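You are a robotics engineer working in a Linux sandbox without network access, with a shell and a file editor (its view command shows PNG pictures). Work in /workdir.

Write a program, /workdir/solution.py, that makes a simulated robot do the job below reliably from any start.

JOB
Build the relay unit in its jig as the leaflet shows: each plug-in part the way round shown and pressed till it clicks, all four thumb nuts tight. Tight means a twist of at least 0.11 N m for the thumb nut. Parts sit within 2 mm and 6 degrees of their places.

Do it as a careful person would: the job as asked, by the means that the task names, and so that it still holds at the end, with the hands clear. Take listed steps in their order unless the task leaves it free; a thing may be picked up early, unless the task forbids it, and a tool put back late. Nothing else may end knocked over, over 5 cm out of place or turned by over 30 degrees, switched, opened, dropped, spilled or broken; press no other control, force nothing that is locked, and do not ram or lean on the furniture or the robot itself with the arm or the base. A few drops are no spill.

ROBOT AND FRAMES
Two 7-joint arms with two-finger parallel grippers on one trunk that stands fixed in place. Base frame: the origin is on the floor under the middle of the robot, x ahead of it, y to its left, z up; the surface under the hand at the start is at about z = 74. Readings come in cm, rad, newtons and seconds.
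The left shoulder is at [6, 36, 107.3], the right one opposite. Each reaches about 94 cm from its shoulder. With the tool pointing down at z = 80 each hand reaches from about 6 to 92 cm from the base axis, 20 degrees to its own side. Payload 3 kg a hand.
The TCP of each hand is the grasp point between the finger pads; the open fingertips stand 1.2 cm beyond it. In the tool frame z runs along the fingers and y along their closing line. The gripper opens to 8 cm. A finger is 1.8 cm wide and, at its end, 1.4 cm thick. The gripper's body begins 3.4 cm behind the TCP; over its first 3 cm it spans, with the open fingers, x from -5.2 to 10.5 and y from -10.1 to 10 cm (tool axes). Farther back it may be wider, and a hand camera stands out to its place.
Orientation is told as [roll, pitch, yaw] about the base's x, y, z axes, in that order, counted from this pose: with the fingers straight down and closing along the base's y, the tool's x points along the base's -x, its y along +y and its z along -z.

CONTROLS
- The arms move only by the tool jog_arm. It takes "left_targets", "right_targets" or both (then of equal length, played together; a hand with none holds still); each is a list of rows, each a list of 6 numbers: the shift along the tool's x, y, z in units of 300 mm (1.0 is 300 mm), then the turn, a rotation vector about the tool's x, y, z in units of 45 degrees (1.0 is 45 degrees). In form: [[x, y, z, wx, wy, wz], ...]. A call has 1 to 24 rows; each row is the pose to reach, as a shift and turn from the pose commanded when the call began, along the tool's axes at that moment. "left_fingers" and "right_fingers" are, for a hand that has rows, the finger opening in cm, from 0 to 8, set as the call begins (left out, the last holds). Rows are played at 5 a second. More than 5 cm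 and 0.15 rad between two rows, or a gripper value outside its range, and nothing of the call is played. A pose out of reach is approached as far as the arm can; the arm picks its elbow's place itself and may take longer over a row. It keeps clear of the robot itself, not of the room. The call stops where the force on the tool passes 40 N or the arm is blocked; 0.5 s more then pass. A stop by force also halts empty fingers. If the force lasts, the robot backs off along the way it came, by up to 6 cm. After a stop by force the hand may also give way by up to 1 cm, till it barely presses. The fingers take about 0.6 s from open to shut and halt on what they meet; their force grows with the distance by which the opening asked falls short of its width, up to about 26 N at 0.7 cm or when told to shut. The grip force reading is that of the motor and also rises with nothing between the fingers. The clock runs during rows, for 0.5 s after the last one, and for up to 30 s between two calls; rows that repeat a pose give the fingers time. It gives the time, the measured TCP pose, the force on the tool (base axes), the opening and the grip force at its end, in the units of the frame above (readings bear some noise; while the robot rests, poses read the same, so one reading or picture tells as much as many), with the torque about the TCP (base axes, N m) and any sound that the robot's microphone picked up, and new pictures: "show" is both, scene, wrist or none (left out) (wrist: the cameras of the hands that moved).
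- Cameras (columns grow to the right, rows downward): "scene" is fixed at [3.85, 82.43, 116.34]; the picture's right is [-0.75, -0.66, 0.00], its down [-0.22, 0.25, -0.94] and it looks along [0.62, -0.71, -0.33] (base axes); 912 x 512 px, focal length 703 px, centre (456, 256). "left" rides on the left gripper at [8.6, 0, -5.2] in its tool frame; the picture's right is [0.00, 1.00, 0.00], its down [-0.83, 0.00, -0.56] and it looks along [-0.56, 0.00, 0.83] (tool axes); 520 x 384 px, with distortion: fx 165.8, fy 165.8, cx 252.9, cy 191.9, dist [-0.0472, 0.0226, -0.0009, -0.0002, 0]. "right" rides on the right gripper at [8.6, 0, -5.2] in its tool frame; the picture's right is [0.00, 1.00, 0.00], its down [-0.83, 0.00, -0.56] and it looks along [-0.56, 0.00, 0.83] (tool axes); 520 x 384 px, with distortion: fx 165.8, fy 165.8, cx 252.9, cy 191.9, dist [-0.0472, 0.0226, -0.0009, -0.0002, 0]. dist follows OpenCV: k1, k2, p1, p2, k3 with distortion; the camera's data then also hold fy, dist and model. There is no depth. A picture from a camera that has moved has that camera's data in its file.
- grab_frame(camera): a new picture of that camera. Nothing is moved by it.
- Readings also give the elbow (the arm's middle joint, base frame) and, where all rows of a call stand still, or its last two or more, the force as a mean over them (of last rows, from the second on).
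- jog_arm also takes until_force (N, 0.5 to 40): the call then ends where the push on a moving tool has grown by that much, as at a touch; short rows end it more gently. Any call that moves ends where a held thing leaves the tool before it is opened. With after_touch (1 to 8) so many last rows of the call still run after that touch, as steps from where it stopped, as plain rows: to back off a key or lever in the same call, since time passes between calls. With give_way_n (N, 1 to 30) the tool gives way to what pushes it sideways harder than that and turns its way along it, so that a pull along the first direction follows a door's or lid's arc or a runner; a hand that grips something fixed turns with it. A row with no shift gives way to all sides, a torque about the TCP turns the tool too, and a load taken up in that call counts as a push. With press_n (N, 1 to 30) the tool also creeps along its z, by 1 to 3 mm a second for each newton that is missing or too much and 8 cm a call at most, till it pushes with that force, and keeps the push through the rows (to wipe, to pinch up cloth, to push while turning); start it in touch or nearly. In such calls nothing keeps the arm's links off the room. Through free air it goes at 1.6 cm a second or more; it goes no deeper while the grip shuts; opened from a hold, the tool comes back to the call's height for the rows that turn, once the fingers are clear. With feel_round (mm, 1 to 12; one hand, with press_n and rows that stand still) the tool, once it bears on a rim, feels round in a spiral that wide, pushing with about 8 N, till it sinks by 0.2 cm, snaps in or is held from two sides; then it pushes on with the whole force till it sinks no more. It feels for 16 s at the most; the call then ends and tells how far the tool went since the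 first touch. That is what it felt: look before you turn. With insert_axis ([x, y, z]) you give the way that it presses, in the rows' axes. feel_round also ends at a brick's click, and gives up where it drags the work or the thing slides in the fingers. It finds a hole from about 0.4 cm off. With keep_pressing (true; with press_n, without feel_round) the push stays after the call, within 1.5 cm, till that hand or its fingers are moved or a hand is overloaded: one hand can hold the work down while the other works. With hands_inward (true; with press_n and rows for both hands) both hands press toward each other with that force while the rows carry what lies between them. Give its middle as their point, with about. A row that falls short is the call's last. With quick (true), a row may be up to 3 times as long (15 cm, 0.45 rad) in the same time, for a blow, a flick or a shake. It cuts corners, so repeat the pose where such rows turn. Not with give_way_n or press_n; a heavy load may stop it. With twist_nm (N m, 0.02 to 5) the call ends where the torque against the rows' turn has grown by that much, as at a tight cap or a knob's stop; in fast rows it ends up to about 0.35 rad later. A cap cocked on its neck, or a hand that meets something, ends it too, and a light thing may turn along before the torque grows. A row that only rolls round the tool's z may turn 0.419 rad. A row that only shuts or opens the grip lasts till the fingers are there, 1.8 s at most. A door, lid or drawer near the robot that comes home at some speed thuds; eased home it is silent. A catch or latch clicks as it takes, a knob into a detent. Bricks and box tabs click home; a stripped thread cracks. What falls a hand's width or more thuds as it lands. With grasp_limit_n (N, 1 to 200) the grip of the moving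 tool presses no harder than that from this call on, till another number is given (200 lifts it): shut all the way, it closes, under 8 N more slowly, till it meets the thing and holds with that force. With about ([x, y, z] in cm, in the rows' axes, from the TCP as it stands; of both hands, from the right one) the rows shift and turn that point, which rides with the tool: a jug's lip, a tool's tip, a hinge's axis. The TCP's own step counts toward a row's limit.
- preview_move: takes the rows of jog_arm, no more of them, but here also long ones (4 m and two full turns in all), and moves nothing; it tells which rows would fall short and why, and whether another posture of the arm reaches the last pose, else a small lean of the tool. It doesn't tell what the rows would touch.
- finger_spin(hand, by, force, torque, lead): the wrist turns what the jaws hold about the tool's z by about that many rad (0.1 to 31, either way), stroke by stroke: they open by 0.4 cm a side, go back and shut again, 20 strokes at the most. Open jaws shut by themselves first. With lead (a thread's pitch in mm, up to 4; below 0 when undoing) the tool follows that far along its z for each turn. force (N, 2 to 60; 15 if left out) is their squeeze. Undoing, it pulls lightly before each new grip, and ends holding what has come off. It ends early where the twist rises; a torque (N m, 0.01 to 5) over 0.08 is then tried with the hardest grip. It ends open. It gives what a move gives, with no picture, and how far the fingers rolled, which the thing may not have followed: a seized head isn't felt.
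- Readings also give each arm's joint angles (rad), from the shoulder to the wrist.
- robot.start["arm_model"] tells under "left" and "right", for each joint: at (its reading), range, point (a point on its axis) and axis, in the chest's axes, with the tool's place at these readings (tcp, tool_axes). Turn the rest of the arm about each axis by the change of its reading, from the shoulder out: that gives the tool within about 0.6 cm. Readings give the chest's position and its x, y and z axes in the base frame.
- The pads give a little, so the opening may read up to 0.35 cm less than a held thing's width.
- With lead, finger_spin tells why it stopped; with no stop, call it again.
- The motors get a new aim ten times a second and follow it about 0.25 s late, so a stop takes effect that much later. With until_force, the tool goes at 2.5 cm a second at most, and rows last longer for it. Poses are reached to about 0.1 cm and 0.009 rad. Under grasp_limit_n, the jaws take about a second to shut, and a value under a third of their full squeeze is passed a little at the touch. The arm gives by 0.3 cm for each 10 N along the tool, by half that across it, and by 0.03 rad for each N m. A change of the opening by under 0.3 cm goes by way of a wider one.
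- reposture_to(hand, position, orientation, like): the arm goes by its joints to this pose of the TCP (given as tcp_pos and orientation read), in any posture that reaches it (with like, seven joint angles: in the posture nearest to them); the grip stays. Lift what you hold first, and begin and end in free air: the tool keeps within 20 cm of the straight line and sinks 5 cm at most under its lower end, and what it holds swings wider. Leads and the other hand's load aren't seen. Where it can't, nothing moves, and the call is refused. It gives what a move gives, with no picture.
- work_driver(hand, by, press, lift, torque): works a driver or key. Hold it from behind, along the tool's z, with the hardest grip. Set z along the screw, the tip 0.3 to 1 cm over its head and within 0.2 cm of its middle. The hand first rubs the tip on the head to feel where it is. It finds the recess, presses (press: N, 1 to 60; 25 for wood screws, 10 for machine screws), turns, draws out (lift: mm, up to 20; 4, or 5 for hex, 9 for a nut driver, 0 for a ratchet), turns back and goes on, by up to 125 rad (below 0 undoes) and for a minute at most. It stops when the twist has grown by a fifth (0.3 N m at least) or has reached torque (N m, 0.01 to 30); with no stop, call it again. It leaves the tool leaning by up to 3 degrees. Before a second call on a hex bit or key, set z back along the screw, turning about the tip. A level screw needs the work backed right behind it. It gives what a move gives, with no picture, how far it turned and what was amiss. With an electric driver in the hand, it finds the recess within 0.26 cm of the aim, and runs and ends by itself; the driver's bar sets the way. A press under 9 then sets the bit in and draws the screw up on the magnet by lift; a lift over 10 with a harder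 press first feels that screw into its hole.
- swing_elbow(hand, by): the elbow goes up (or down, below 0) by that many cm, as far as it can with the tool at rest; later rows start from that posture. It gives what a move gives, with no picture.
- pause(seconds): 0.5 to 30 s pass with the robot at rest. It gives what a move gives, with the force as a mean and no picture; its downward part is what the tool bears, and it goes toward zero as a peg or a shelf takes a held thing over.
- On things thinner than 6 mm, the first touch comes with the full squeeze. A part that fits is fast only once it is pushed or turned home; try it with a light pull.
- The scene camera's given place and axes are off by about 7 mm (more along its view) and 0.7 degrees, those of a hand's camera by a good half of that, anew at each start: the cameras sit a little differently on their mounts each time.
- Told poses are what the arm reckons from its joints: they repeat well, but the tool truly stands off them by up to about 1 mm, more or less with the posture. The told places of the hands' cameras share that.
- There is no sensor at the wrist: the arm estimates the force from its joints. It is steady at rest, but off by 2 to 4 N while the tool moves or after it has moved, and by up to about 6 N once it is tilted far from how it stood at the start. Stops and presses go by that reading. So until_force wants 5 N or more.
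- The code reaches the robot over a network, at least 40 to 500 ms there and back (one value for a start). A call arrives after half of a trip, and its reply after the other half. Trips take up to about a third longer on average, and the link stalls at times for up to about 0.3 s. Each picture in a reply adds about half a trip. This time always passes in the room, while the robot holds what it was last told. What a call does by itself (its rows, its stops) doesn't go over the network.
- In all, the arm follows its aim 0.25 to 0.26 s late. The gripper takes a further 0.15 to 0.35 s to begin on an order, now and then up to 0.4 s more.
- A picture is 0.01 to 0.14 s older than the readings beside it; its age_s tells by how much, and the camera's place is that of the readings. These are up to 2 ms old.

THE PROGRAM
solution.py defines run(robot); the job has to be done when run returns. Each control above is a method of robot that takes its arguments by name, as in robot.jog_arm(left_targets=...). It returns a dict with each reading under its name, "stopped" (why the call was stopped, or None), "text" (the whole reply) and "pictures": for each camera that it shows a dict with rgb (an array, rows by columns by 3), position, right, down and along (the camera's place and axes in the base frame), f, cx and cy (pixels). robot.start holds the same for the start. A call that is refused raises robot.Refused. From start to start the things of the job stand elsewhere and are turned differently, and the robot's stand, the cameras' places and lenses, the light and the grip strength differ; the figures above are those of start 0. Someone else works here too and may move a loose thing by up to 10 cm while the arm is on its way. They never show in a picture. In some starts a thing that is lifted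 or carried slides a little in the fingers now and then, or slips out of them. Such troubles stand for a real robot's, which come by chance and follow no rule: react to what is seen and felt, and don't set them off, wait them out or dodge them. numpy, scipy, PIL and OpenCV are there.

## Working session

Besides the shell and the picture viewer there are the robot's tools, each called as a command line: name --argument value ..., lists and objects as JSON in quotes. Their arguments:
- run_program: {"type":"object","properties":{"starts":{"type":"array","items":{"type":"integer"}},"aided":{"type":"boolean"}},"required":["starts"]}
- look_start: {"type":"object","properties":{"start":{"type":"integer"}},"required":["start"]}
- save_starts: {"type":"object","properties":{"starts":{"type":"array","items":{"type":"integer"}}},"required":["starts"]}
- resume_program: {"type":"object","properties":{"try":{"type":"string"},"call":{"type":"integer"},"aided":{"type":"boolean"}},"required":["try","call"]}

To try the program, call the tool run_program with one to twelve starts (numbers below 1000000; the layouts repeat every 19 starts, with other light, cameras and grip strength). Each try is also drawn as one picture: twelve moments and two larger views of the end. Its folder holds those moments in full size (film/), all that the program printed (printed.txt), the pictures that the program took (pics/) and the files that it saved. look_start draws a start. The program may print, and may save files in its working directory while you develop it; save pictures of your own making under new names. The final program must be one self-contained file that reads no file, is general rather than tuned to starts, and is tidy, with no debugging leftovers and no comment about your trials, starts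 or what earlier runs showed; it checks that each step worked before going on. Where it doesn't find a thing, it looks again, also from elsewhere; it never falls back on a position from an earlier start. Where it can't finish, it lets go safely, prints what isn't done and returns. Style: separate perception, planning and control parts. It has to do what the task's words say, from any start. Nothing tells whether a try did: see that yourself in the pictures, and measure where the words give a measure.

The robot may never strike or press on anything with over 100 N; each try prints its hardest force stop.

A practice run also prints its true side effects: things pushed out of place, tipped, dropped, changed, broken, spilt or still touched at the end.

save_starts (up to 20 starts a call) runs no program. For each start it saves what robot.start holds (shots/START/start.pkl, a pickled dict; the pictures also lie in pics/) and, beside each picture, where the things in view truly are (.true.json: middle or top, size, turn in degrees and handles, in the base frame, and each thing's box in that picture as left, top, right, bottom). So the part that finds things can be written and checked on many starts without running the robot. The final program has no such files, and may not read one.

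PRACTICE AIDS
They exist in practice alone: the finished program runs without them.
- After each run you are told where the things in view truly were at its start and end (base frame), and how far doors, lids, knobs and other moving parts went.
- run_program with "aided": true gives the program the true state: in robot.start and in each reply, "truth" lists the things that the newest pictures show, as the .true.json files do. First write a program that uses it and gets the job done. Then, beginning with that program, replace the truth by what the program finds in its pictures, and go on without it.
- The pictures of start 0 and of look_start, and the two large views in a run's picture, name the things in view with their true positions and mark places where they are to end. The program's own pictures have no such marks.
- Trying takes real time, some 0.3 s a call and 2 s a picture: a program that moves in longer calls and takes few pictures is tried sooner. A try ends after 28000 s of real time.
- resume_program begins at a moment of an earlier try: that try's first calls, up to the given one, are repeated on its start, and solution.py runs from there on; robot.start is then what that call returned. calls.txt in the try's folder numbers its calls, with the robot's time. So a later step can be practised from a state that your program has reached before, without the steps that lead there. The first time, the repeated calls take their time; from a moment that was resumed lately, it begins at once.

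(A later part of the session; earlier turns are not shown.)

run_program --starts '[2,3,4,6,9,11,13,15,16,17,19,20]' --aided true

```text
start 2: the program ran to its end; ended at 1868 s after 999 calls; force stops 0; side effects: none; picture: runs/042_start2/film.png
truly, at the start (base frame, cm): main board middle [69.5, 29.0, 75.5], turned -22.0 degrees; long spacer middle [56.2, -25.1, 76.0], turned 25.0 degrees; long spacer middle [37.2, -36.2, 76.0], turned 109.0 degrees; long spacer middle [77.1, -45.8, 76.0], turned -37.0 degrees; long spacer middle [41.9, -48.6, 76.0], turned 166.0 degrees; guard cover middle [66.4, -35.3, 76.0], turned -90.0 degrees; plug-in relay middle [36.7, 7.7, 75.5], turned -175.0 degrees; plug-in relay middle [42.6, 0.5, 75.5], turned -179.0 degrees; plug-in relay middle [71.1, -8.8, 75.5], turned 76.0 degrees; plug-in relay middle [81.3, 15.1, 75.5], turned 33.0 degrees; red fuse middle [35.4, 13.1, 75.3], turned -86.0 degrees; yellow fuse middle [51.6, -12.8, 75.3], turned 7.0 degrees; logic card middle [55.8, 12.6, 76.2], turned -90.0 degrees; power converter middle [42.0, -6.0, 75.3], turned 162.0 degrees; terminal plug middle [51.1, -2.6, 75.3], turned -152.0 degrees; terminal plug middle [37.2, 29.1, 75.2], turned -159.0 degrees
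truly, at the end (base frame, cm): main board middle [60.4, -11.1, 77.5], turned -90.0 degrees; long spacer middle [65.0, -18.0, 78.2], turned 44.0 degrees; long spacer middle [55.7, -3.2, 78.2], turned 47.0 degrees; long spacer middle [55.8, -18.8, 78.2], turned -139.0 degrees; long spacer middle [64.9, -3.9, 78.2], turned -108.0 degrees; guard cover middle [66.4, -35.3, 76.0], turned -90.0 degrees; plug-in relay middle [63.5, -15.6, 78.0], turned -90.0 degrees; plug-in relay middle [63.5, -6.6, 78.0], turned -90.0 degrees; plug-in relay middle [63.5, -9.6, 78.0], turned -90.0 degrees; plug-in relay middle [63.5, -12.6, 78.0], turned -90.0 degrees; red fuse middle [59.6, -7.4, 77.8], turned 90.0 degrees; yellow fuse middle [59.6, -4.7, 77.8], turned 90.0 degrees; logic card middle [59.6, -14.7, 78.2], turned -90.0 degrees; power converter middle [59.6, -17.6, 77.8], turned -90.0 degrees; terminal plug middle [56.0, -7.9, 77.7], turned -90.0 degrees; terminal plug middle [56.0, -14.3, 77.7], turned -89.0 degrees
The relay unit is built.

start 3: the program ran to its end; ended at 1576 s after 925 calls; force stops 0; side effects: none; picture: runs/042_start3/film.png
truly, at the start (base frame, cm): main board middle [70.6, 34.3, 76.2], turned -17.0 degrees; long spacer middle [69.0, 13.7, 76.0], turned 155.0 degrees; long spacer middle [49.0, -24.9, 76.5], turned 22.0 degrees; long spacer middle [51.5, -21.6, 76.5], turned -21.0 degrees; long spacer middle [45.9, -15.5, 76.0], turned 169.0 degrees; guard cover middle [65.6, -37.1, 75.7], turned 66.0 degrees; plug-in relay middle [45.9, 10.5, 75.5], turned -78.0 degrees; plug-in relay middle [34.5, 27.1, 75.5], turned 78.0 degrees; plug-in relay middle [91.9, 20.7, 75.5], turned -33.0 degrees; plug-in relay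 middle [56.0, -14.5, 75.5], turned -85.0 degrees; red fuse middle [56.8, 20.4, 75.8], turned 86.0 degrees; yellow fuse middle [50.0, 0.4, 75.3], turned 47.0 degrees; logic card middle [55.8, 22.6, 76.2], turned -90.0 degrees; power converter middle [74.1, 7.6, 75.3], turned 56.0 degrees; terminal plug middle [38.1, 10.1, 75.2], turned 133.0 degrees; terminal plug middle [42.4, -0.6, 75.2], turned -89.0 degrees
truly, at the end (base frame, cm): main board middle [60.4, -0.9, 77.5], turned -90.0 degrees; long spacer middle [65.0, 6.1, 78.2], turned 52.0 degrees; long spacer middle [55.7, 6.8, 78.2], turned 27.0 degrees; long spacer middle [64.9, -8.0, 78.2], turned 30.0 degrees; long spacer middle [55.8, -8.8, 78.2], turned 139.0 degrees; guard cover middle [65.6, -37.1, 75.7], turned 66.0 degrees; plug-in relay middle [63.5, 0.6, 78.0], turned -90.0 degrees; plug-in relay middle [63.5, -5.4, 78.0], turned -90.0 degrees; plug-in relay middle [63.5, -2.4, 78.0], turned -90.0 degrees; plug-in relay middle [63.5, 3.6, 78.0], turned -90.0 degrees; red fuse middle [59.6, 2.8, 77.8], turned 90.0 degrees; yellow fuse middle [59.6, 5.5, 77.8], turned -90.0 degrees; logic card middle [59.6, -4.5, 78.2], turned -90.0 degrees; power converter middle [59.6, -7.4, 77.8], turned -90.0 degrees; terminal plug middle [56.0, -4.1, 77.7], turned -90.0 degrees; terminal plug middle [56.0, 2.3, 77.7], turned -90.0 degrees
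The relay unit is built.

start 4: the program ran to its end; ended at 1552 s after 840 calls; force stops 0; side effects: none; picture: runs/042_start4/film.png
truly, at the start (base frame, cm): main board middle [83.6, 34.4, 76.2], turned -84.0 degrees; long spacer middle [71.0, 13.6, 76.0], turned -97.0 degrees; long spacer middle [79.5, -17.8, 76.0], turned 140.0 degrees; long spacer middle [51.0, -0.9, 76.0], turned 166.0 degrees; long spacer middle [43.0, -30.9, 76.0], turned 174.0 degrees; guard cover middle [70.4, -39.4, 75.6], turned -106.0 degrees; plug-in relay middle [50.5, 5.5, 75.5], turned -41.0 degrees; plug-in relay middle [70.5, 39.5, 75.5], turned 51.0 degrees; plug-in relay middle [87.3, 20.6, 75.5], turned 34.0 degrees; plug-in relay middle [76.2, 8.7, 75.5], turned 36.0 degrees; red fuse middle [56.6, 11.8, 75.3], turned -169.0 degrees; yellow fuse middle [77.0, -2.8, 75.3], turned -133.0 degrees; logic card middle [60.8, 22.6, 76.2], turned -90.0 degrees; power converter middle [45.8, 7.6, 75.3], turned -114.0 degrees; terminal plug middle [70.9, 21.4, 74.7], turned 96.0 degrees; terminal plug middle [51.8, 30.8, 75.6], turned -179.0 degrees
truly, at the end (base frame, cm): main board middle [65.2, -1.0, 77.5], turned -90.0 degrees; long spacer middle [69.9, 6.1, 78.2], turned 131.0 degrees; long spacer middle [69.8, -8.1, 78.2], turned -67.0 degrees; long spacer middle [60.6, -8.7, 78.2], turned 39.0 degrees; long spacer middle [60.7, 6.8, 78.2], turned 155.0 degrees; guard cover middle [70.4, -39.4, 75.6], turned -106.0 degrees; plug-in relay middle [68.3, 3.5, 78.0], turned -90.0 degrees; plug-in relay middle [68.3, -2.5, 78.0], turned -90.0 degrees; plug-in relay middle [68.3, 0.5, 78.0], turned -90.0 degrees; plug-in relay middle [68.3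, -5.5, 78.0], turned -90.0 degrees; red fuse middle [64.4, 2.7, 77.8], turned 90.0 degrees; yellow fuse middle [64.4, 5.4, 77.8], turned 89.0 degrees; logic card middle [64.4, -4.6, 78.2], turned -90.0 degrees; power converter middle [64.4, -7.5, 77.8], turned -90.0 degrees; terminal plug middle [60.8, 2.2, 77.7], turned -90.0 degrees; terminal plug middle [60.8, -4.2, 77.7], turned -90.0 degrees
The relay unit is built.

start 6: the program ran to its end; ended at 1162 s after 695 calls; force stops 0; side effects: none; picture: runs/042_start6/film.png
truly, at the start (base frame, cm): main board middle [79.7, 28.2, 76.4], turned 168.0 degrees; long spacer middle [54.8, -25.6, 76.5], turned -161.0 degrees; long spacer middle [73.8, -41.6, 76.0], turned 128.0 degrees; long spacer middle [73.0, 1.1, 76.0], turned 48.0 degrees; long spacer middle [50.6, -23.2, 76.5], turned -127.0 degrees; guard cover middle [67.1, -26.8, 76.0], turned -96.0 degrees; plug-in relay middle [45.5, 7.7, 75.5], turned -114.0 degrees; plug-in relay middle [72.8, 7.7, 75.5], turned -152.0 degrees; plug-in relay middle [55.9, 36.7, 74.6], turned 71.0 degrees; plug-in relay middle [64.8, 41.0, 75.5], turned 172.0 degrees; red fuse middle [40.5, 31.7, 75.3], turned 103.0 degrees; yellow fuse middle [30.5, 11.7, 75.3], turned 29.0 degrees; logic card middle [55.8, 22.6, 76.2], turned -90.0 degrees; power converter middle [33.3, 5.0, 75.3], turned 15.0 degrees; terminal plug middle [59.9, 19.6, 75.7], turned 14.0 degrees; terminal plug middle [39.3, -11.9, 75.2], turned -30.0 degrees
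truly, at the end (base frame, cm): main board middle [60.4, -1.0, 77.5], turned -90.0 degrees; long spacer middle [64.9, 6.1, 78.2], turned -96.0 degrees; long spacer middle [55.8, -8.7, 78.2], turned -165.0 degrees; long spacer middle [55.7, 6.8, 78.2], turned -32.0 degrees; long spacer middle [65.0, -8.0, 78.2], turned -61.0 degrees; guard cover middle [67.1, -26.8, 76.0], turned -96.0 degrees; plug-in relay middle [63.5, -5.5, 78.0], turned -91.0 degrees; plug-in relay middle [63.5, 3.5, 78.0], turned -91.0 degrees; plug-in relay middle [63.5, -2.5, 78.0], turned -90.0 degrees; plug-in relay middle [63.5, 0.5, 78.0], turned -90.0 degrees; red fuse middle [59.6, 2.7, 77.8], turned 89.0 degrees; yellow fuse middle [59.6, 5.4, 77.8], turned -90.0 degrees; logic card middle [59.6, -4.6, 78.2], turned -90.0 degrees; power converter middle [59.6, -7.5, 77.8], turned -89.0 degrees; terminal plug middle [56.0, -4.2, 77.7], turned -90.0 degrees; terminal plug middle [56.0, 2.2, 77.7], turned -90.0 degrees
The relay unit is built.

start 9: the program ran to its end; ended at 1570 s after 907 calls; force stops 0; side effects: none; picture: runs/042_start9/film.png
truly, at the start (base frame, cm): main board middle [73.8, 20.0, 76.5], turned -90.0 degrees; long spacer middle [43.0, 5.0, 76.0], turned -60.0 degrees; long spacer middle [47.4, -4.8, 76.0], turned -141.0 degrees; long spacer middle [47.6, -45.5, 76.0], turned -28.0 degrees; long spacer middle [50.9, -37.2, 76.5], turned -168.0 degrees; guard cover middle [66.8, -38.4, 75.9], turned -3.0 degrees; plug-in relay middle [45.6, 13.3, 74.6], turned -124.0 degrees; plug-in relay middle [69.6, 35.6, 75.5], turned 76.0 degrees; plug-in relay middle [87.4, 14.9, 75.5], turned 126.0 degrees; plug-in relay middle [64.1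, 8.8, 75.5], turned -90.0 degrees; red fuse middle [32.7, 4.9, 75.3], turned -31.0 degrees; yellow fuse middle [65.9, 20.9, 74.4], turned -12.0 degrees; logic card middle [55.8, 17.6, 76.2], turned -90.0 degrees; power converter middle [64.4, -18.7, 75.3], turned -37.0 degrees; terminal plug middle [73.6, 2.0, 75.2], turned -146.0 degrees; terminal plug middle [61.8, 35.1, 75.2], turned 54.0 degrees
truly, at the end (base frame, cm): main board middle [60.4, -6.1, 77.5], turned -90.0 degrees; long spacer middle [55.7, 1.8, 78.2], turned -47.0 degrees; long spacer middle [55.7, -13.8, 78.2], turned -170.0 degrees; long spacer middle [65.0, -13.1, 78.2], turned 101.0 degrees; long spacer middle [64.9, 1.1, 78.2], turned -124.0 degrees; guard cover middle [66.8, -38.4, 75.9], turned -3.0 degrees; plug-in relay middle [63.5, -7.6, 78.0], turned -90.0 degrees; plug-in relay middle [63.5, -4.6, 78.0], turned -90.0 degrees; plug-in relay middle [63.5, -10.6, 78.0], turned -90.0 degrees; plug-in relay middle [63.5, -1.6, 78.0], turned -89.0 degrees; red fuse middle [59.6, -2.4, 77.8], turned -90.0 degrees; yellow fuse middle [59.6, 0.3, 77.8], turned 90.0 degrees; logic card middle [59.6, -9.7, 78.2], turned -90.0 degrees; power converter middle [59.6, -12.6, 77.8], turned -90.0 degrees; terminal plug middle [56.0, -9.3, 77.7], turned -90.0 degrees; terminal plug middle [56.0, -2.9, 77.7], turned -90.0 degrees
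The relay unit is built.

start 11: the program ran to its end; ended at 1399 s after 648 calls; force stops 0; side effects: none; picture: runs/042_start11/film.png
truly, at the start (base frame, cm): main board middle [69.4, 26.0, 76.5], turned 50.0 degrees; long spacer middle [62.8, -18.4, 74.7], turned -91.0 degrees; long spacer middle [44.0, -47.3, 76.0], turned 93.0 degrees; long spacer middle [45.2, -42.8, 76.0], turned 112.0 degrees; long spacer middle [66.6, -19.6, 76.0], turned -178.0 degrees; guard cover middle [66.8, -32.0, 76.0], turned -90.0 degrees; plug-in relay middle [53.8, 20.7, 76.0], turned 107.0 degrees; plug-in relay middle [69.7, -12.7, 75.5], turned -178.0 degrees; plug-in relay middle [47.3, 3.8, 75.5], turned 54.0 degrees; plug-in relay middle [48.5, -1.1, 75.5], turned -84.0 degrees; red fuse middle [73.2, -3.5, 75.3], turned -155.0 degrees; yellow fuse middle [43.2, 9.5, 75.3], turned -65.0 degrees; logic card middle [55.8, 17.6, 76.2], turned -90.0 degrees; power converter middle [72.4, 1.5, 75.3], turned 142.0 degrees; terminal plug middle [37.9, 6.6, 75.2], turned 56.0 degrees; terminal plug middle [46.3, -9.5, 75.2], turned -130.0 degrees
truly, at the end (base frame, cm): main board middle [60.3, -6.0, 77.5], turned -90.0 degrees; long spacer middle [62.8, -18.4, 74.7], turned -91.0 degrees; long spacer middle [44.0, -47.3, 76.0], turned 93.0 degrees; long spacer middle [45.2, -42.8, 76.0], turned 112.0 degrees; long spacer middle [66.6, -19.6, 76.0], turned -178.0 degrees; guard cover middle [66.8, -32.0, 76.0], turned -90.0 degrees; plug-in relay middle [63.4, -7.5, 78.0], turned -90.0 degrees; plug-in relay middle [63.4, -1.5, 78.0], turned -90.0 degrees; plug-in relay middle [63.4, -4.5, 78.0], turned -90.0 degrees; plug-in relay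 middle [63.4, -10.5, 78.0], turned -91.0 degrees; red fuse middle [59.5, -2.3, 77.8], turned -90.0 degrees; yellow fuse middle [59.5, 0.4, 77.8], turned -90.0 degrees; logic card middle [60.1, -1.1, 77.8], turned -92.0 degrees; power converter middle [72.4, 1.5, 75.3], turned 142.0 degrees; terminal plug middle [37.9, 6.6, 75.2], turned 56.0 degrees; terminal plug middle [46.3, -9.5, 75.2], turned -130.0 degrees
Stopped: a logic card could not be fitted. Not fitted: 1 x logic card, 1 x power converter, 2 x terminal plug, 4 x spacer, 1 x guard cover, 4 x thumb nut.

start 13: the program ran to its end; ended at 2135 s after 1055 calls; force stops 1, the hardest at 40 N; side effects: none; picture: runs/042_start13/film.png
truly, at the start (base frame, cm): main board middle [90.0, 34.7, 76.2], turned 107.0 degrees; long spacer middle [59.0, 6.3, 76.0], turned 12.0 degrees; long spacer middle [58.5, -12.1, 76.0], turned 52.0 degrees; long spacer middle [84.2, -25.0, 76.0], turned -63.0 degrees; long spacer middle [65.6, -24.0, 76.5], turned 97.0 degrees; guard cover middle [75.4, -30.7, 76.0], turned 88.0 degrees; plug-in relay middle [63.5, 19.4, 76.0], turned -90.0 degrees; plug-in relay middle [76.8, 39.9, 75.5], turned 99.0 degrees; plug-in relay middle [69.3, 18.2, 76.0], turned -176.0 degrees; plug-in relay middle [80.9, -1.1, 75.5], turned 45.0 degrees; red fuse middle [55.7, 15.8, 74.4], turned 39.0 degrees; yellow fuse middle [51.3, 3.3, 75.3], turned -131.0 degrees; logic card middle [65.8, 22.6, 76.2], turned -90.0 degrees; power converter middle [72.3, 39.6, 75.3], turned 154.0 degrees; terminal plug middle [78.8, 15.8, 75.2], turned -86.0 degrees; terminal plug middle [53.0, 24.1, 75.2], turned -12.0 degrees
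truly, at the end (base frame, cm): main board middle [70.4, -0.9, 77.5], turned -90.0 degrees; long spacer middle [59.0, 6.3, 76.0], turned 12.0 degrees; long spacer middle [58.5, -12.1, 76.0], turned 52.0 degrees; long spacer middle [84.2, -25.0, 76.0], turned -63.0 degrees; guard cover middle [75.4, -30.7, 76.0], turned 88.0 degrees; terminal plug middle [66.0, 2.3, 77.7], turned -89.0 degrees; thumb nut middle [52.6, -14.6, 74.6], turned -8.0 degrees; thumb nut middle [63.1, -42.1, 74.6], turned 29.0 degrees; thumb nut middle [61.7, -23.2, 75.1], turned -146.0 degrees
dev: time cap

start 15: the program ran to its end; ended at 2090 s after 1260 calls; force stops 0; side effects: none; picture: runs/042_start15/film.png
truly, at the start (base frame, cm): main board middle [80.4, 20.2, 76.4], turned -118.0 degrees; long spacer middle [41.4, -23.8, 76.0], turned -155.0 degrees; long spacer middle [70.9, -18.9, 76.0], turned -50.0 degrees; long spacer middle [33.7, -30.3, 76.0], turned -85.0 degrees; long spacer middle [45.2, -26.7, 76.0], turned -19.0 degrees; guard cover middle [65.8, -45.4, 75.6], turned -117.0 degrees; plug-in relay middle [58.1, 8.5, 74.6], turned 119.0 degrees; plug-in relay middle [64.5, 38.4, 75.5], turned -75.0 degrees; plug-in relay middle [75.8, 34.2, 75.5], turned 36.0 degrees; plug-in relay middle [33.0, 9.2, 75.5], turned -107.0 degrees; red fuse middle [73.2, -2.9, 75.3], turned 101.0 degrees; yellow fuse middle [47.0, -5.1, 75.3], turned 38.0 degrees; logic card middle [55.8, 17.6, 76.2], turned -90.0 degrees; power converter middle [50.2, 19.5, 75.8], turned -70.0 degrees; terminal plug middle [40.2, 1.3, 75.2], turned -119.0 degrees; terminal plug middle [38.8, -9.5, 75.2], turned 67.0 degrees
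truly, at the end (base frame, cm): main board middle [60.4, -6.1, 77.5], turned -90.0 degrees; long spacer middle [41.4, -23.8, 76.0], turned -155.0 degrees; long spacer middle [70.9, -18.9, 76.0], turned -50.0 degrees; long spacer middle [33.7, -30.3, 76.0], turned -85.0 degrees; long spacer middle [45.2, -26.7, 76.0], turned -19.0 degrees; guard cover middle [65.8, -45.4, 75.6], turned -117.0 degrees; plug-in relay middle [63.5, -4.6, 78.0], turned -89.0 degrees; plug-in relay middle [63.5, -10.6, 78.0], turned -90.0 degrees; plug-in relay middle [63.5, -1.6, 78.0], turned -90.0 degrees; plug-in relay middle [63.5, -7.6, 78.0], turned -90.0 degrees; red fuse middle [59.6, -2.4, 77.8], turned 90.0 degrees; yellow fuse middle [59.6, 0.3, 77.8], turned -90.0 degrees; logic card middle [56.1, 19.6, 75.1], turned 90.0 degrees; power converter middle [50.2, 19.5, 75.8], turned -70.0 degrees; terminal plug middle [40.2, 1.3, 75.2], turned -119.0 degrees; terminal plug middle [38.8, -9.5, 75.2], turned 67.0 degrees
Stopped: a logic card could not be fitted. Not fitted: 1 x logic card, 1 x power converter, 2 x terminal plug, 4 x spacer, 1 x guard cover, 4 x thumb nut.

start 16: the program ran to its end; ended at 1702 s after 994 calls; force stops 0; side effects: none; picture: runs/042_start16/film.png
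truly, at the start (base frame, cm): main board middle [79.4, 17.3, 76.5], turned -67.0 degrees; long spacer middle [64.6, -56.6, 76.0], turned 38.0 degrees; long spacer middle [44.9, -14.3, 76.0], turned -118.0 degrees; long spacer middle [60.2, -49.0, 76.0], turned 175.0 degrees; long spacer middle [50.1, -24.4, 76.0], turned 91.0 degrees; guard cover middle [68.6, -44.1, 75.9], turned 90.0 degrees; plug-in relay middle [47.7, 14.9, 76.0], turned 48.0 degrees; plug-in relay middle [72.9, -1.1, 75.5], turned -30.0 degrees; plug-in relay middle [48.0, 8.0, 76.0], turned -41.0 degrees; plug-in relay middle [38.4, -16.7, 75.5], turned -68.0 degrees; red fuse middle [60.3, 2.4, 75.6], turned -3.0 degrees; yellow fuse middle [66.3, 32.9, 75.3], turned -81.0 degrees; logic card middle [55.8, 12.6, 76.2], turned -90.0 degrees; power converter middle [46.1, -2.6, 75.3], turned -126.0 degrees; terminal plug middle [39.3, -7.0, 75.2], turned 16.0 degrees; terminal plug middle [33.0, 16.6, 75.2], turned 129.0 degrees
truly, at the end (base frame, cm): main board middle [60.4, -10.9, 77.5], turned -90.0 degrees; long spacer middle [64.9, -3.9, 78.2], turned 112.0 degrees; long spacer middle [55.8, -18.7, 78.2], turned -131.0 degrees; long spacer middle [64.9, -18.0, 78.2], turned -44.0 degrees; long spacer middle [55.7, -3.2, 78.2], turned 75.0 degrees; guard cover middle [68.6, -44.1, 75.9], turned 90.0 degrees; plug-in relay middle [63.5, -12.4, 78.0], turned -89.0 degrees; plug-in relay middle [63.5, -15.4, 78.0], turned -90.0 degrees; plug-in relay middle [63.5, -9.4, 78.0], turned -90.0 degrees; plug-in relay middle [63.5, -6.4, 78.0], turned -90.0 degrees; red fuse middle [59.6, -7.2, 77.8], turned -90.0 degrees; yellow fuse middle [59.6, -4.5, 77.8], turned -90.0 degrees;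 logic card middle [59.6, -14.5, 78.2], turned -90.0 degrees; power converter middle [59.6, -17.4, 77.8], turned -90.0 degrees; terminal plug middle [56.0, -7.7, 77.7], turned -90.0 degrees; terminal plug middle [56.0, -14.1, 77.7], turned -90.0 degrees
The relay unit is built.

start 17: the program ran to its end; ended at 1540 s after 773 calls; force stops 0; side effects: none; picture: runs/042_start17/film.png
truly, at the start (base frame, cm): main board middle [73.8, 25.0, 76.5], turned -90.0 degrees; long spacer middle [48.8, 4.4, 76.0], turned -140.0 degrees; long spacer middle [36.4, -13.6, 76.0], turned -28.0 degrees; long spacer middle [50.7, -33.1, 76.5], turned -47.0 degrees; long spacer middle [61.0, -38.7, 76.0], turned 40.0 degrees; guard cover middle [67.3, -26.1, 76.0], turned -88.0 degrees; plug-in relay middle [84.6, 26.2, 75.5], turned -51.0 degrees; plug-in relay middle [72.8, 6.8, 75.5], turned 146.0 degrees; plug-in relay middle [55.2, 12.9, 75.5], turned -4.0 degrees; plug-in relay middle [44.2, 10.6, 75.5], turned -154.0 degrees; red fuse middle [62.5, 35.6, 75.6], turned -8.0 degrees; yellow fuse middle [41.1, 16.4, 75.3], turned 8.0 degrees; logic card middle [55.8, 22.6, 76.2], turned -90.0 degrees; power converter middle [52.1, 41.3, 75.3], turned 123.0 degrees; terminal plug middle [43.9, -1.6, 75.2], turned -124.0 degrees; terminal plug middle [49.6, -2.1, 75.2], turned 73.0 degrees
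truly, at the end (base frame, cm): main board middle [60.2, -1.0, 77.5], turned -90.0 degrees; long spacer middle [64.8, 6.1, 78.2], turned 123.0 degrees; long spacer middle [55.8, -8.8, 78.2], turned -71.0 degrees; long spacer middle [64.9, -8.0, 78.2], turned 45.0 degrees; long spacer middle [55.7, 6.9, 78.2], turned 147.0 degrees; guard cover middle [67.3, -26.1, 76.0], turned -88.0 degrees; plug-in relay middle [63.3, 3.5, 78.0], turned -89.0 degrees; plug-in relay middle [63.3, -2.5, 78.0], turned -90.0 degrees; plug-in relay middle [63.3, -5.5, 78.0], turned -90.0 degrees; plug-in relay middle [63.3, 0.5, 78.0], turned -90.0 degrees; red fuse middle [59.4, 2.7, 77.8], turned 90.0 degrees; yellow fuse middle [59.4, 5.4, 77.8], turned -90.0 degrees; logic card middle [59.4, -4.6, 78.2], turned -90.0 degrees; power converter middle [59.4, -7.5, 77.8], turned -90.0 degrees; terminal plug middle [55.8, 2.2, 77.7], turned -90.0 degrees; terminal plug middle [55.8, -4.2, 77.7], turned -89.0 degrees
The relay unit is built.

start 19: the program ran to its end; ended at 1555 s after 846 calls; force stops 0; side effects: none; picture: runs/042_start19/film.png
truly, at the start (base frame, cm): main board middle [71.7, 46.1, 75.9], turned -9.0 degrees; long spacer middle [58.1, -6.8, 76.0], turned -133.0 degrees; long spacer middle [59.1, -1.9, 76.0], turned 0.0 degrees; long spacer middle [53.2, -7.8, 76.0], turned 153.0 degrees; long spacer middle [81.6, 4.4, 76.0], turned -126.0 degrees; guard cover middle [74.4, -41.0, 75.0], turned -154.0 degrees; plug-in relay middle [62.0, 21.9, 76.0], turned 102.0 degrees; plug-in relay middle [54.3, 4.6, 75.5], turned -113.0 degrees; plug-in relay middle [76.8, 32.2, 74.6], turned -31.0 degrees; plug-in relay middle [84.2,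 -7.7, 75.5], turned -31.0 degrees; red fuse middle [41.2, 24.9, 75.3], turned 19.0 degrees; yellow fuse middle [76.8, 17.0, 75.3], turned 147.0 degrees; logic card middle [65.8, 27.6, 76.2], turned -90.0 degrees; power converter middle [56.6, 16.7, 75.3], turned 7.0 degrees; terminal plug middle [50.5, 29.4, 75.2], turned -126.0 degrees; terminal plug middle [58.6, 9.3, 75.2], turned -12.0 degrees
truly, at the end (base frame, cm): main board middle [70.4, 4.0, 77.5], turned -90.0 degrees; long spacer middle [65.8, 11.8, 78.2], turned -122.0 degrees; long spacer middle [74.9, 11.1, 78.2], turned 34.0 degrees; long spacer middle [65.8, -3.8, 78.2], turned 15.0 degrees; long spacer middle [74.9, -3.1, 78.2], turned -172.0 degrees; guard cover middle [74.4, -41.0, 75.0], turned -154.0 degrees; plug-in relay middle [73.5, -0.5, 78.0], turned -90.0 degrees; plug-in relay middle [73.5, 5.5, 78.0], turned -90.0 degrees; plug-in relay middle [73.5, 2.5, 78.0], turned -90.0 degrees; plug-in relay middle [73.5, 8.5, 78.0], turned -90.0 degrees; red fuse middle [69.6, 7.7, 77.8], turned 90.0 degrees; yellow fuse middle [69.6, 10.4, 77.8], turned -90.0 degrees; logic card middle [69.6, 0.4, 78.2], turned -90.0 degrees; power converter middle [69.6, -2.5, 77.8], turned -90.0 degrees; terminal plug middle [66.0, 0.8, 77.7], turned -90.0 degrees; terminal plug middle [66.0, 7.2, 77.7], turned -90.0 degrees
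The relay unit is built.

start 20: the program ran to its end; ended at 1192 s after 675 calls; force stops 0; side effects: none; picture: runs/042_start20/film.png
truly, at the start (base frame, cm): main board middle [73.8, 15.0, 76.5], turned -90.0 degrees; long spacer middle [74.0, 0.9, 76.0], turned -76.0 degrees; long spacer middle [56.1, 2.4, 76.0], turned 71.0 degrees; long spacer middle [33.7, -25.4, 76.0], turned -97.0 degrees; long spacer middle [70.9, -19.2, 76.0], turned -19.0 degrees; guard cover middle [68.0, -41.4, 76.0], turned 90.0 degrees; plug-in relay middle [40.3, -8.8, 75.5], turned 138.0 degrees; plug-in relay middle [49.2, -5.2, 75.5], turned -10.0 degrees; plug-in relay middle [36.4, 22.4, 75.5], turned 52.0 degrees; plug-in relay middle [72.5, -8.6, 75.5], turned -124.0 degrees; red fuse middle [32.6, 17.3, 75.3], turned 150.0 degrees; yellow fuse middle [70.3, 26.9, 75.3], turned -80.0 degrees; logic card middle [55.8, 12.6, 76.2], turned -90.0 degrees; power converter middle [89.4, 6.9, 75.3], turned -38.0 degrees; terminal plug middle [40.6, 18.3, 75.2], turned 82.0 degrees; terminal plug middle [63.2, 30.6, 75.2], turned -13.0 degrees
truly, at the end (base frame, cm): main board middle [60.3, -11.0, 77.5], turned -90.0 degrees; long spacer middle [55.7, -3.1, 78.2], turned -129.0 degrees; long spacer middle [64.8, -3.8, 78.2], turned 81.0 degrees; long spacer middle [55.8, -18.7, 78.2], turned -76.0 degrees; long spacer middle [64.9, -18.0, 78.2], turned -38.0 degrees; guard cover middle [68.0, -41.4, 76.0], turned 90.0 degrees; plug-in relay middle [63.4, -12.5, 78.0], turned -90.0 degrees; plug-in relay middle [63.4, -6.5, 78.0], turned -90.0 degrees; plug-in relay middle [63.4, -15.5, 78.0], turned -90.0 degrees; plug-in relay middle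 [63.4, -9.5, 78.0], turned -89.0 degrees; red fuse middle [59.5, -7.3, 77.8], turned -90.0 degrees; yellow fuse middle [59.5, -4.6, 77.8], turned -90.0 degrees; logic card middle [59.5, -14.6, 78.2], turned -90.0 degrees; power converter middle [59.5, -17.5, 77.8], turned -90.0 degrees; terminal plug middle [55.9, -14.2, 77.7], turned -90.0 degrees; terminal plug middle [55.9, -7.8, 77.7], turned -90.0 degrees
The relay unit is built.
```

```bash
cd /workdir; ls; ls dev; wc -l src/*.py; python3 dev/brief.py 042_start15 | sed -e 's/\( SEATEDF\)\+/ SF/g' -e 's/\( D-\)\+/ D-/g' | cut -c1-190 | tail -40
```

```text
backup
dev
pics
runs
shots
solution.py
src
start0
ba.py
bad.sh
brief.py
cases.py
ed.py
ends.py
geo.py
hook.py
last.sh
lib.py
m_all.py
m_feet.py
m_jig.py
m_parts.py
m_shapes.py
map.py
mk.py
mkcal.py
mkx.sh
mont.py
nuts.py
seg.sh
show.py
spins.py
stats.py
sum.sh
t_cand.py
t_chain.py
t_conf.py
t_conv.py
t_drag.py
t_find.py
t_hand.py
t_lying.py
t_moved.py
t_plan.py
t_seats.py
t_state.py
unused.py
x2.py
x3.py
x4.py
x_boarddrop.py
x_nut0.py
x_nut1.py
x_nut2.py
x_nut3.py
x_nut4.py
x_nutdrop.py
x_over.py
x_pop.py
x_seatdrop.py
x_t.py
x_torque.py
xlib.py
   251 src/a_geometry.py
   155 src/b_catalogue.py
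   252 src/c_views.py
   345 src/d_finding.py
   135 src/e_scene.py
   161 src/f_planning.py
   434 src/g_grips.py
   170 src/h_control.py
   369 src/i_skills.py
   205 src/j_job.py
  2477 total
#137 l:relay(58.1,8.5,74.7)L90>L90 d0.8 w3.5 0/0 v33q.92L90
#160 l:relay(32.3,-12.0,74.7)L90>L0 d0.6 w2.9 51/39 v38q.88L90 !otherwise than it seemed.
#178 l:relay(32.8,-12.3,74.7)L90>L0 d0.6 w2.9 51/39 v40q.75L90
#244 r:fuse(47.0,-5.2,75.4)L0>seat d1.5 w2.9 0/0 v52q.89L0 DROP[([66.4,-22.4,74.4],90)] !!! Setback: test drop.
#263 D54 v57q.79L90 r:fuse(66.4,-22.4,74.5)L90>L90 d0.6 w2.9 0/0 44s v60q.79L90
#305 l:fuse(44.4,-3.0,74.5)L90>L0 d0.4 w2.9 30/60 v65q.73L90
#350 l:card(55.8,17.5,76.3)L0>seat d1.5 w0.7 0/0 v74q.80L0 !thing left the tool.
#364 D- D85 v88q.49L90 D- D106 v113q.47L90 D116 v123q.47L90 D- NONE 0s DRAG-NONE !it can be taken.
#646 D- D169 v176q.47L90 D179 v186q.47L90 D- NONE 0s DRAG-NONE !it can be taken.
#850 D- D232 v239q.47L90 D242 v249q.48L90 D- NONE 0s DRAG-NONE !it can be taken.
#1054 D- D295 v302q.47L90 D305 v312q.47L90 D- NONE 0s DRAG-NONE !it can be taken. !4 x thumb nut.
```

```bash
cd /workdir; python3 dev/brief.py 042_start11 | sed -e 's/\( SEATEDF\)\+/ SF/g' -e 's/\( D-\)\+/ D-/g' | cut -c1-190 | tail -25; echo ------; python3 dev/brief.py 042_start13 | sed -e 's/\( SEATEDF\)\+/ SF/g' -e 's/\( D-\)\+/ D-/g' | cut -c1-190 | tail -40
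```

```text
#135 l:relay(53.8,20.7,76.0)L0>L0 d1.5 w2.9 0/0 v32q.06L0
#154 r:relay(41.4,-6.0,75.5)L0>seat d1.5 w2.9 0/0 v35q.06L0 DROP !!! Setback: test drop.
#176 D37 v40q.99L39 r:relay(58.1,-3.9,78.1)L39>L0 d1.2 w2.9 35/6 v43q.99L38
#244 r:fuse(73.3,-3.5,75.3)L0>L0 d1.5 w2.9 0/0 v52q.88L0
#266 r:fuse(41.4,-6.1,75.3)L0>seat d1.5 w0.8 0/0 v55q.98L0 DROP[([59.9,-1.2,77.2],48)] !!! Setback: test drop.
#285 D57 v60q.88L48 NONE 56s DRAG[-3. 0. 0.] 33s
#313 D63 v66q.84L52 r:fuse(58.1,-1.3,77.3)L52>L0 d0.6 w2.9 6/48 v69q.93L52
#377 l:fuse(43.3,9.4,75.3)L0>seat d1.5 w2.9 0/0 v78q.93L0 DROP[([59.2,-3.8,77.4],30)] !!! Setback: test drop.
#399 D80 v83q.92L30 NONE 308s DRAG[-3. 0. 0.] 106s
#430 D86 v89q.89L30 r:fuse(58.1,-3.8,77.4)L30>L0 d1.5 w2.9 0/30 v92q.86L30
#493 l:card(55.8,17.6,76.2)L0>seat d1.5 w0.7 0/0 v101q.96L0 DROP[([59.7,-1.2,77.8],91)] !!! Setback: test drop.
#515 D103 v106q.51L90 NONE 135s DRAG-NONE !it can be taken.
#535 D- D115 v118q.63L89 NONE 105s DRAG-NONE !it can be taken.
#573 D121 v124q.57L90 NONE 90s DRAG[1. 0. 0.] 44s
#604 D127 v130q.79L92 NONE 80s DRAG-NONE !it can be taken.
#625 D133 v136q.85L91 NONE 90s DRAG-NONE !it can be taken. !4 x thumb nut.
------
#49 l:board(89.9,34.9,76.2)L4>L0 d1.2 w2.4 17/18 v15q.82L4
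#163 l:relay(80.9,-1.0,75.5)L0>L0 d0.8 w1.2 18/18 v37q.02L0
#199 l:fuse(55.7,15.9,74.4)L90>L90 d0.6 w2.9 0/0 v44q.95L90
#223 l:fuse(48.4,-4.0,74.5)L90>L0 d0.4 w2.9 30/60 v49q.93L90
#284 l:card(65.8,22.8,76.3)L0>seat d1.5 w0.7 0/0 v62q.91L0 DROP[([69.0,-5.0,78.8],0)] !!! Setback: test drop.
#303 D64 v67q.80L0 r:card(69.0,-4.9,78.8)L0>seat d1.5 w0.7 0/0 v70q.86L0
#344 l:conve(72.2,39.7,75.3)L0>L0 d1.5 w2.6 0/0 v74q.09L0
#363 r:conve(51.3,-0.9,75.3)L0>seat d0.9 w2.6 0/0 v77q.08L0 DROP[([69.9,-3.2,77.6],10)] !!! Setback: test drop.
#385 D79 v82q.78L0 NONE 414s DRAG[-1.45 -0.39 0. ] 62s
#411 D85 v88q.77L8 l:conve(68.6,-3.0,77.6)L8>L0 d0.6 w1.6 49/48 v91q.81L9
#457 r:conve(51.3,-0.9,75.3)L0>seat d0.9 w2.6 0/0 v96q1.19L0 !longer where it was.
#467 D98 v101q.77L0 r:conve(68.8,-2.9,77.4)L0>L0 d1.1 w1.6 0/0 41s v104q.83L0
#544 l:plug(78.8,15.9,75.2)L0>seat d0.6 w3.1 0/0 v115q.95L0 DROP[([70.2,-5.8,80.5],68)] !!! Setback: test drop.
#563 D- D120 v123q.20L100 D- D154 v161q.26L0 D164 v181q1.15L50 D- NONE 0s DRAG-NONE !it can be taken.
#849 D- D217 v224q.44L90 D227 v244q1.06L52 D- NONE 0s DRAG-NONE !it can be taken.
#1053 !!! dev: time cap
```

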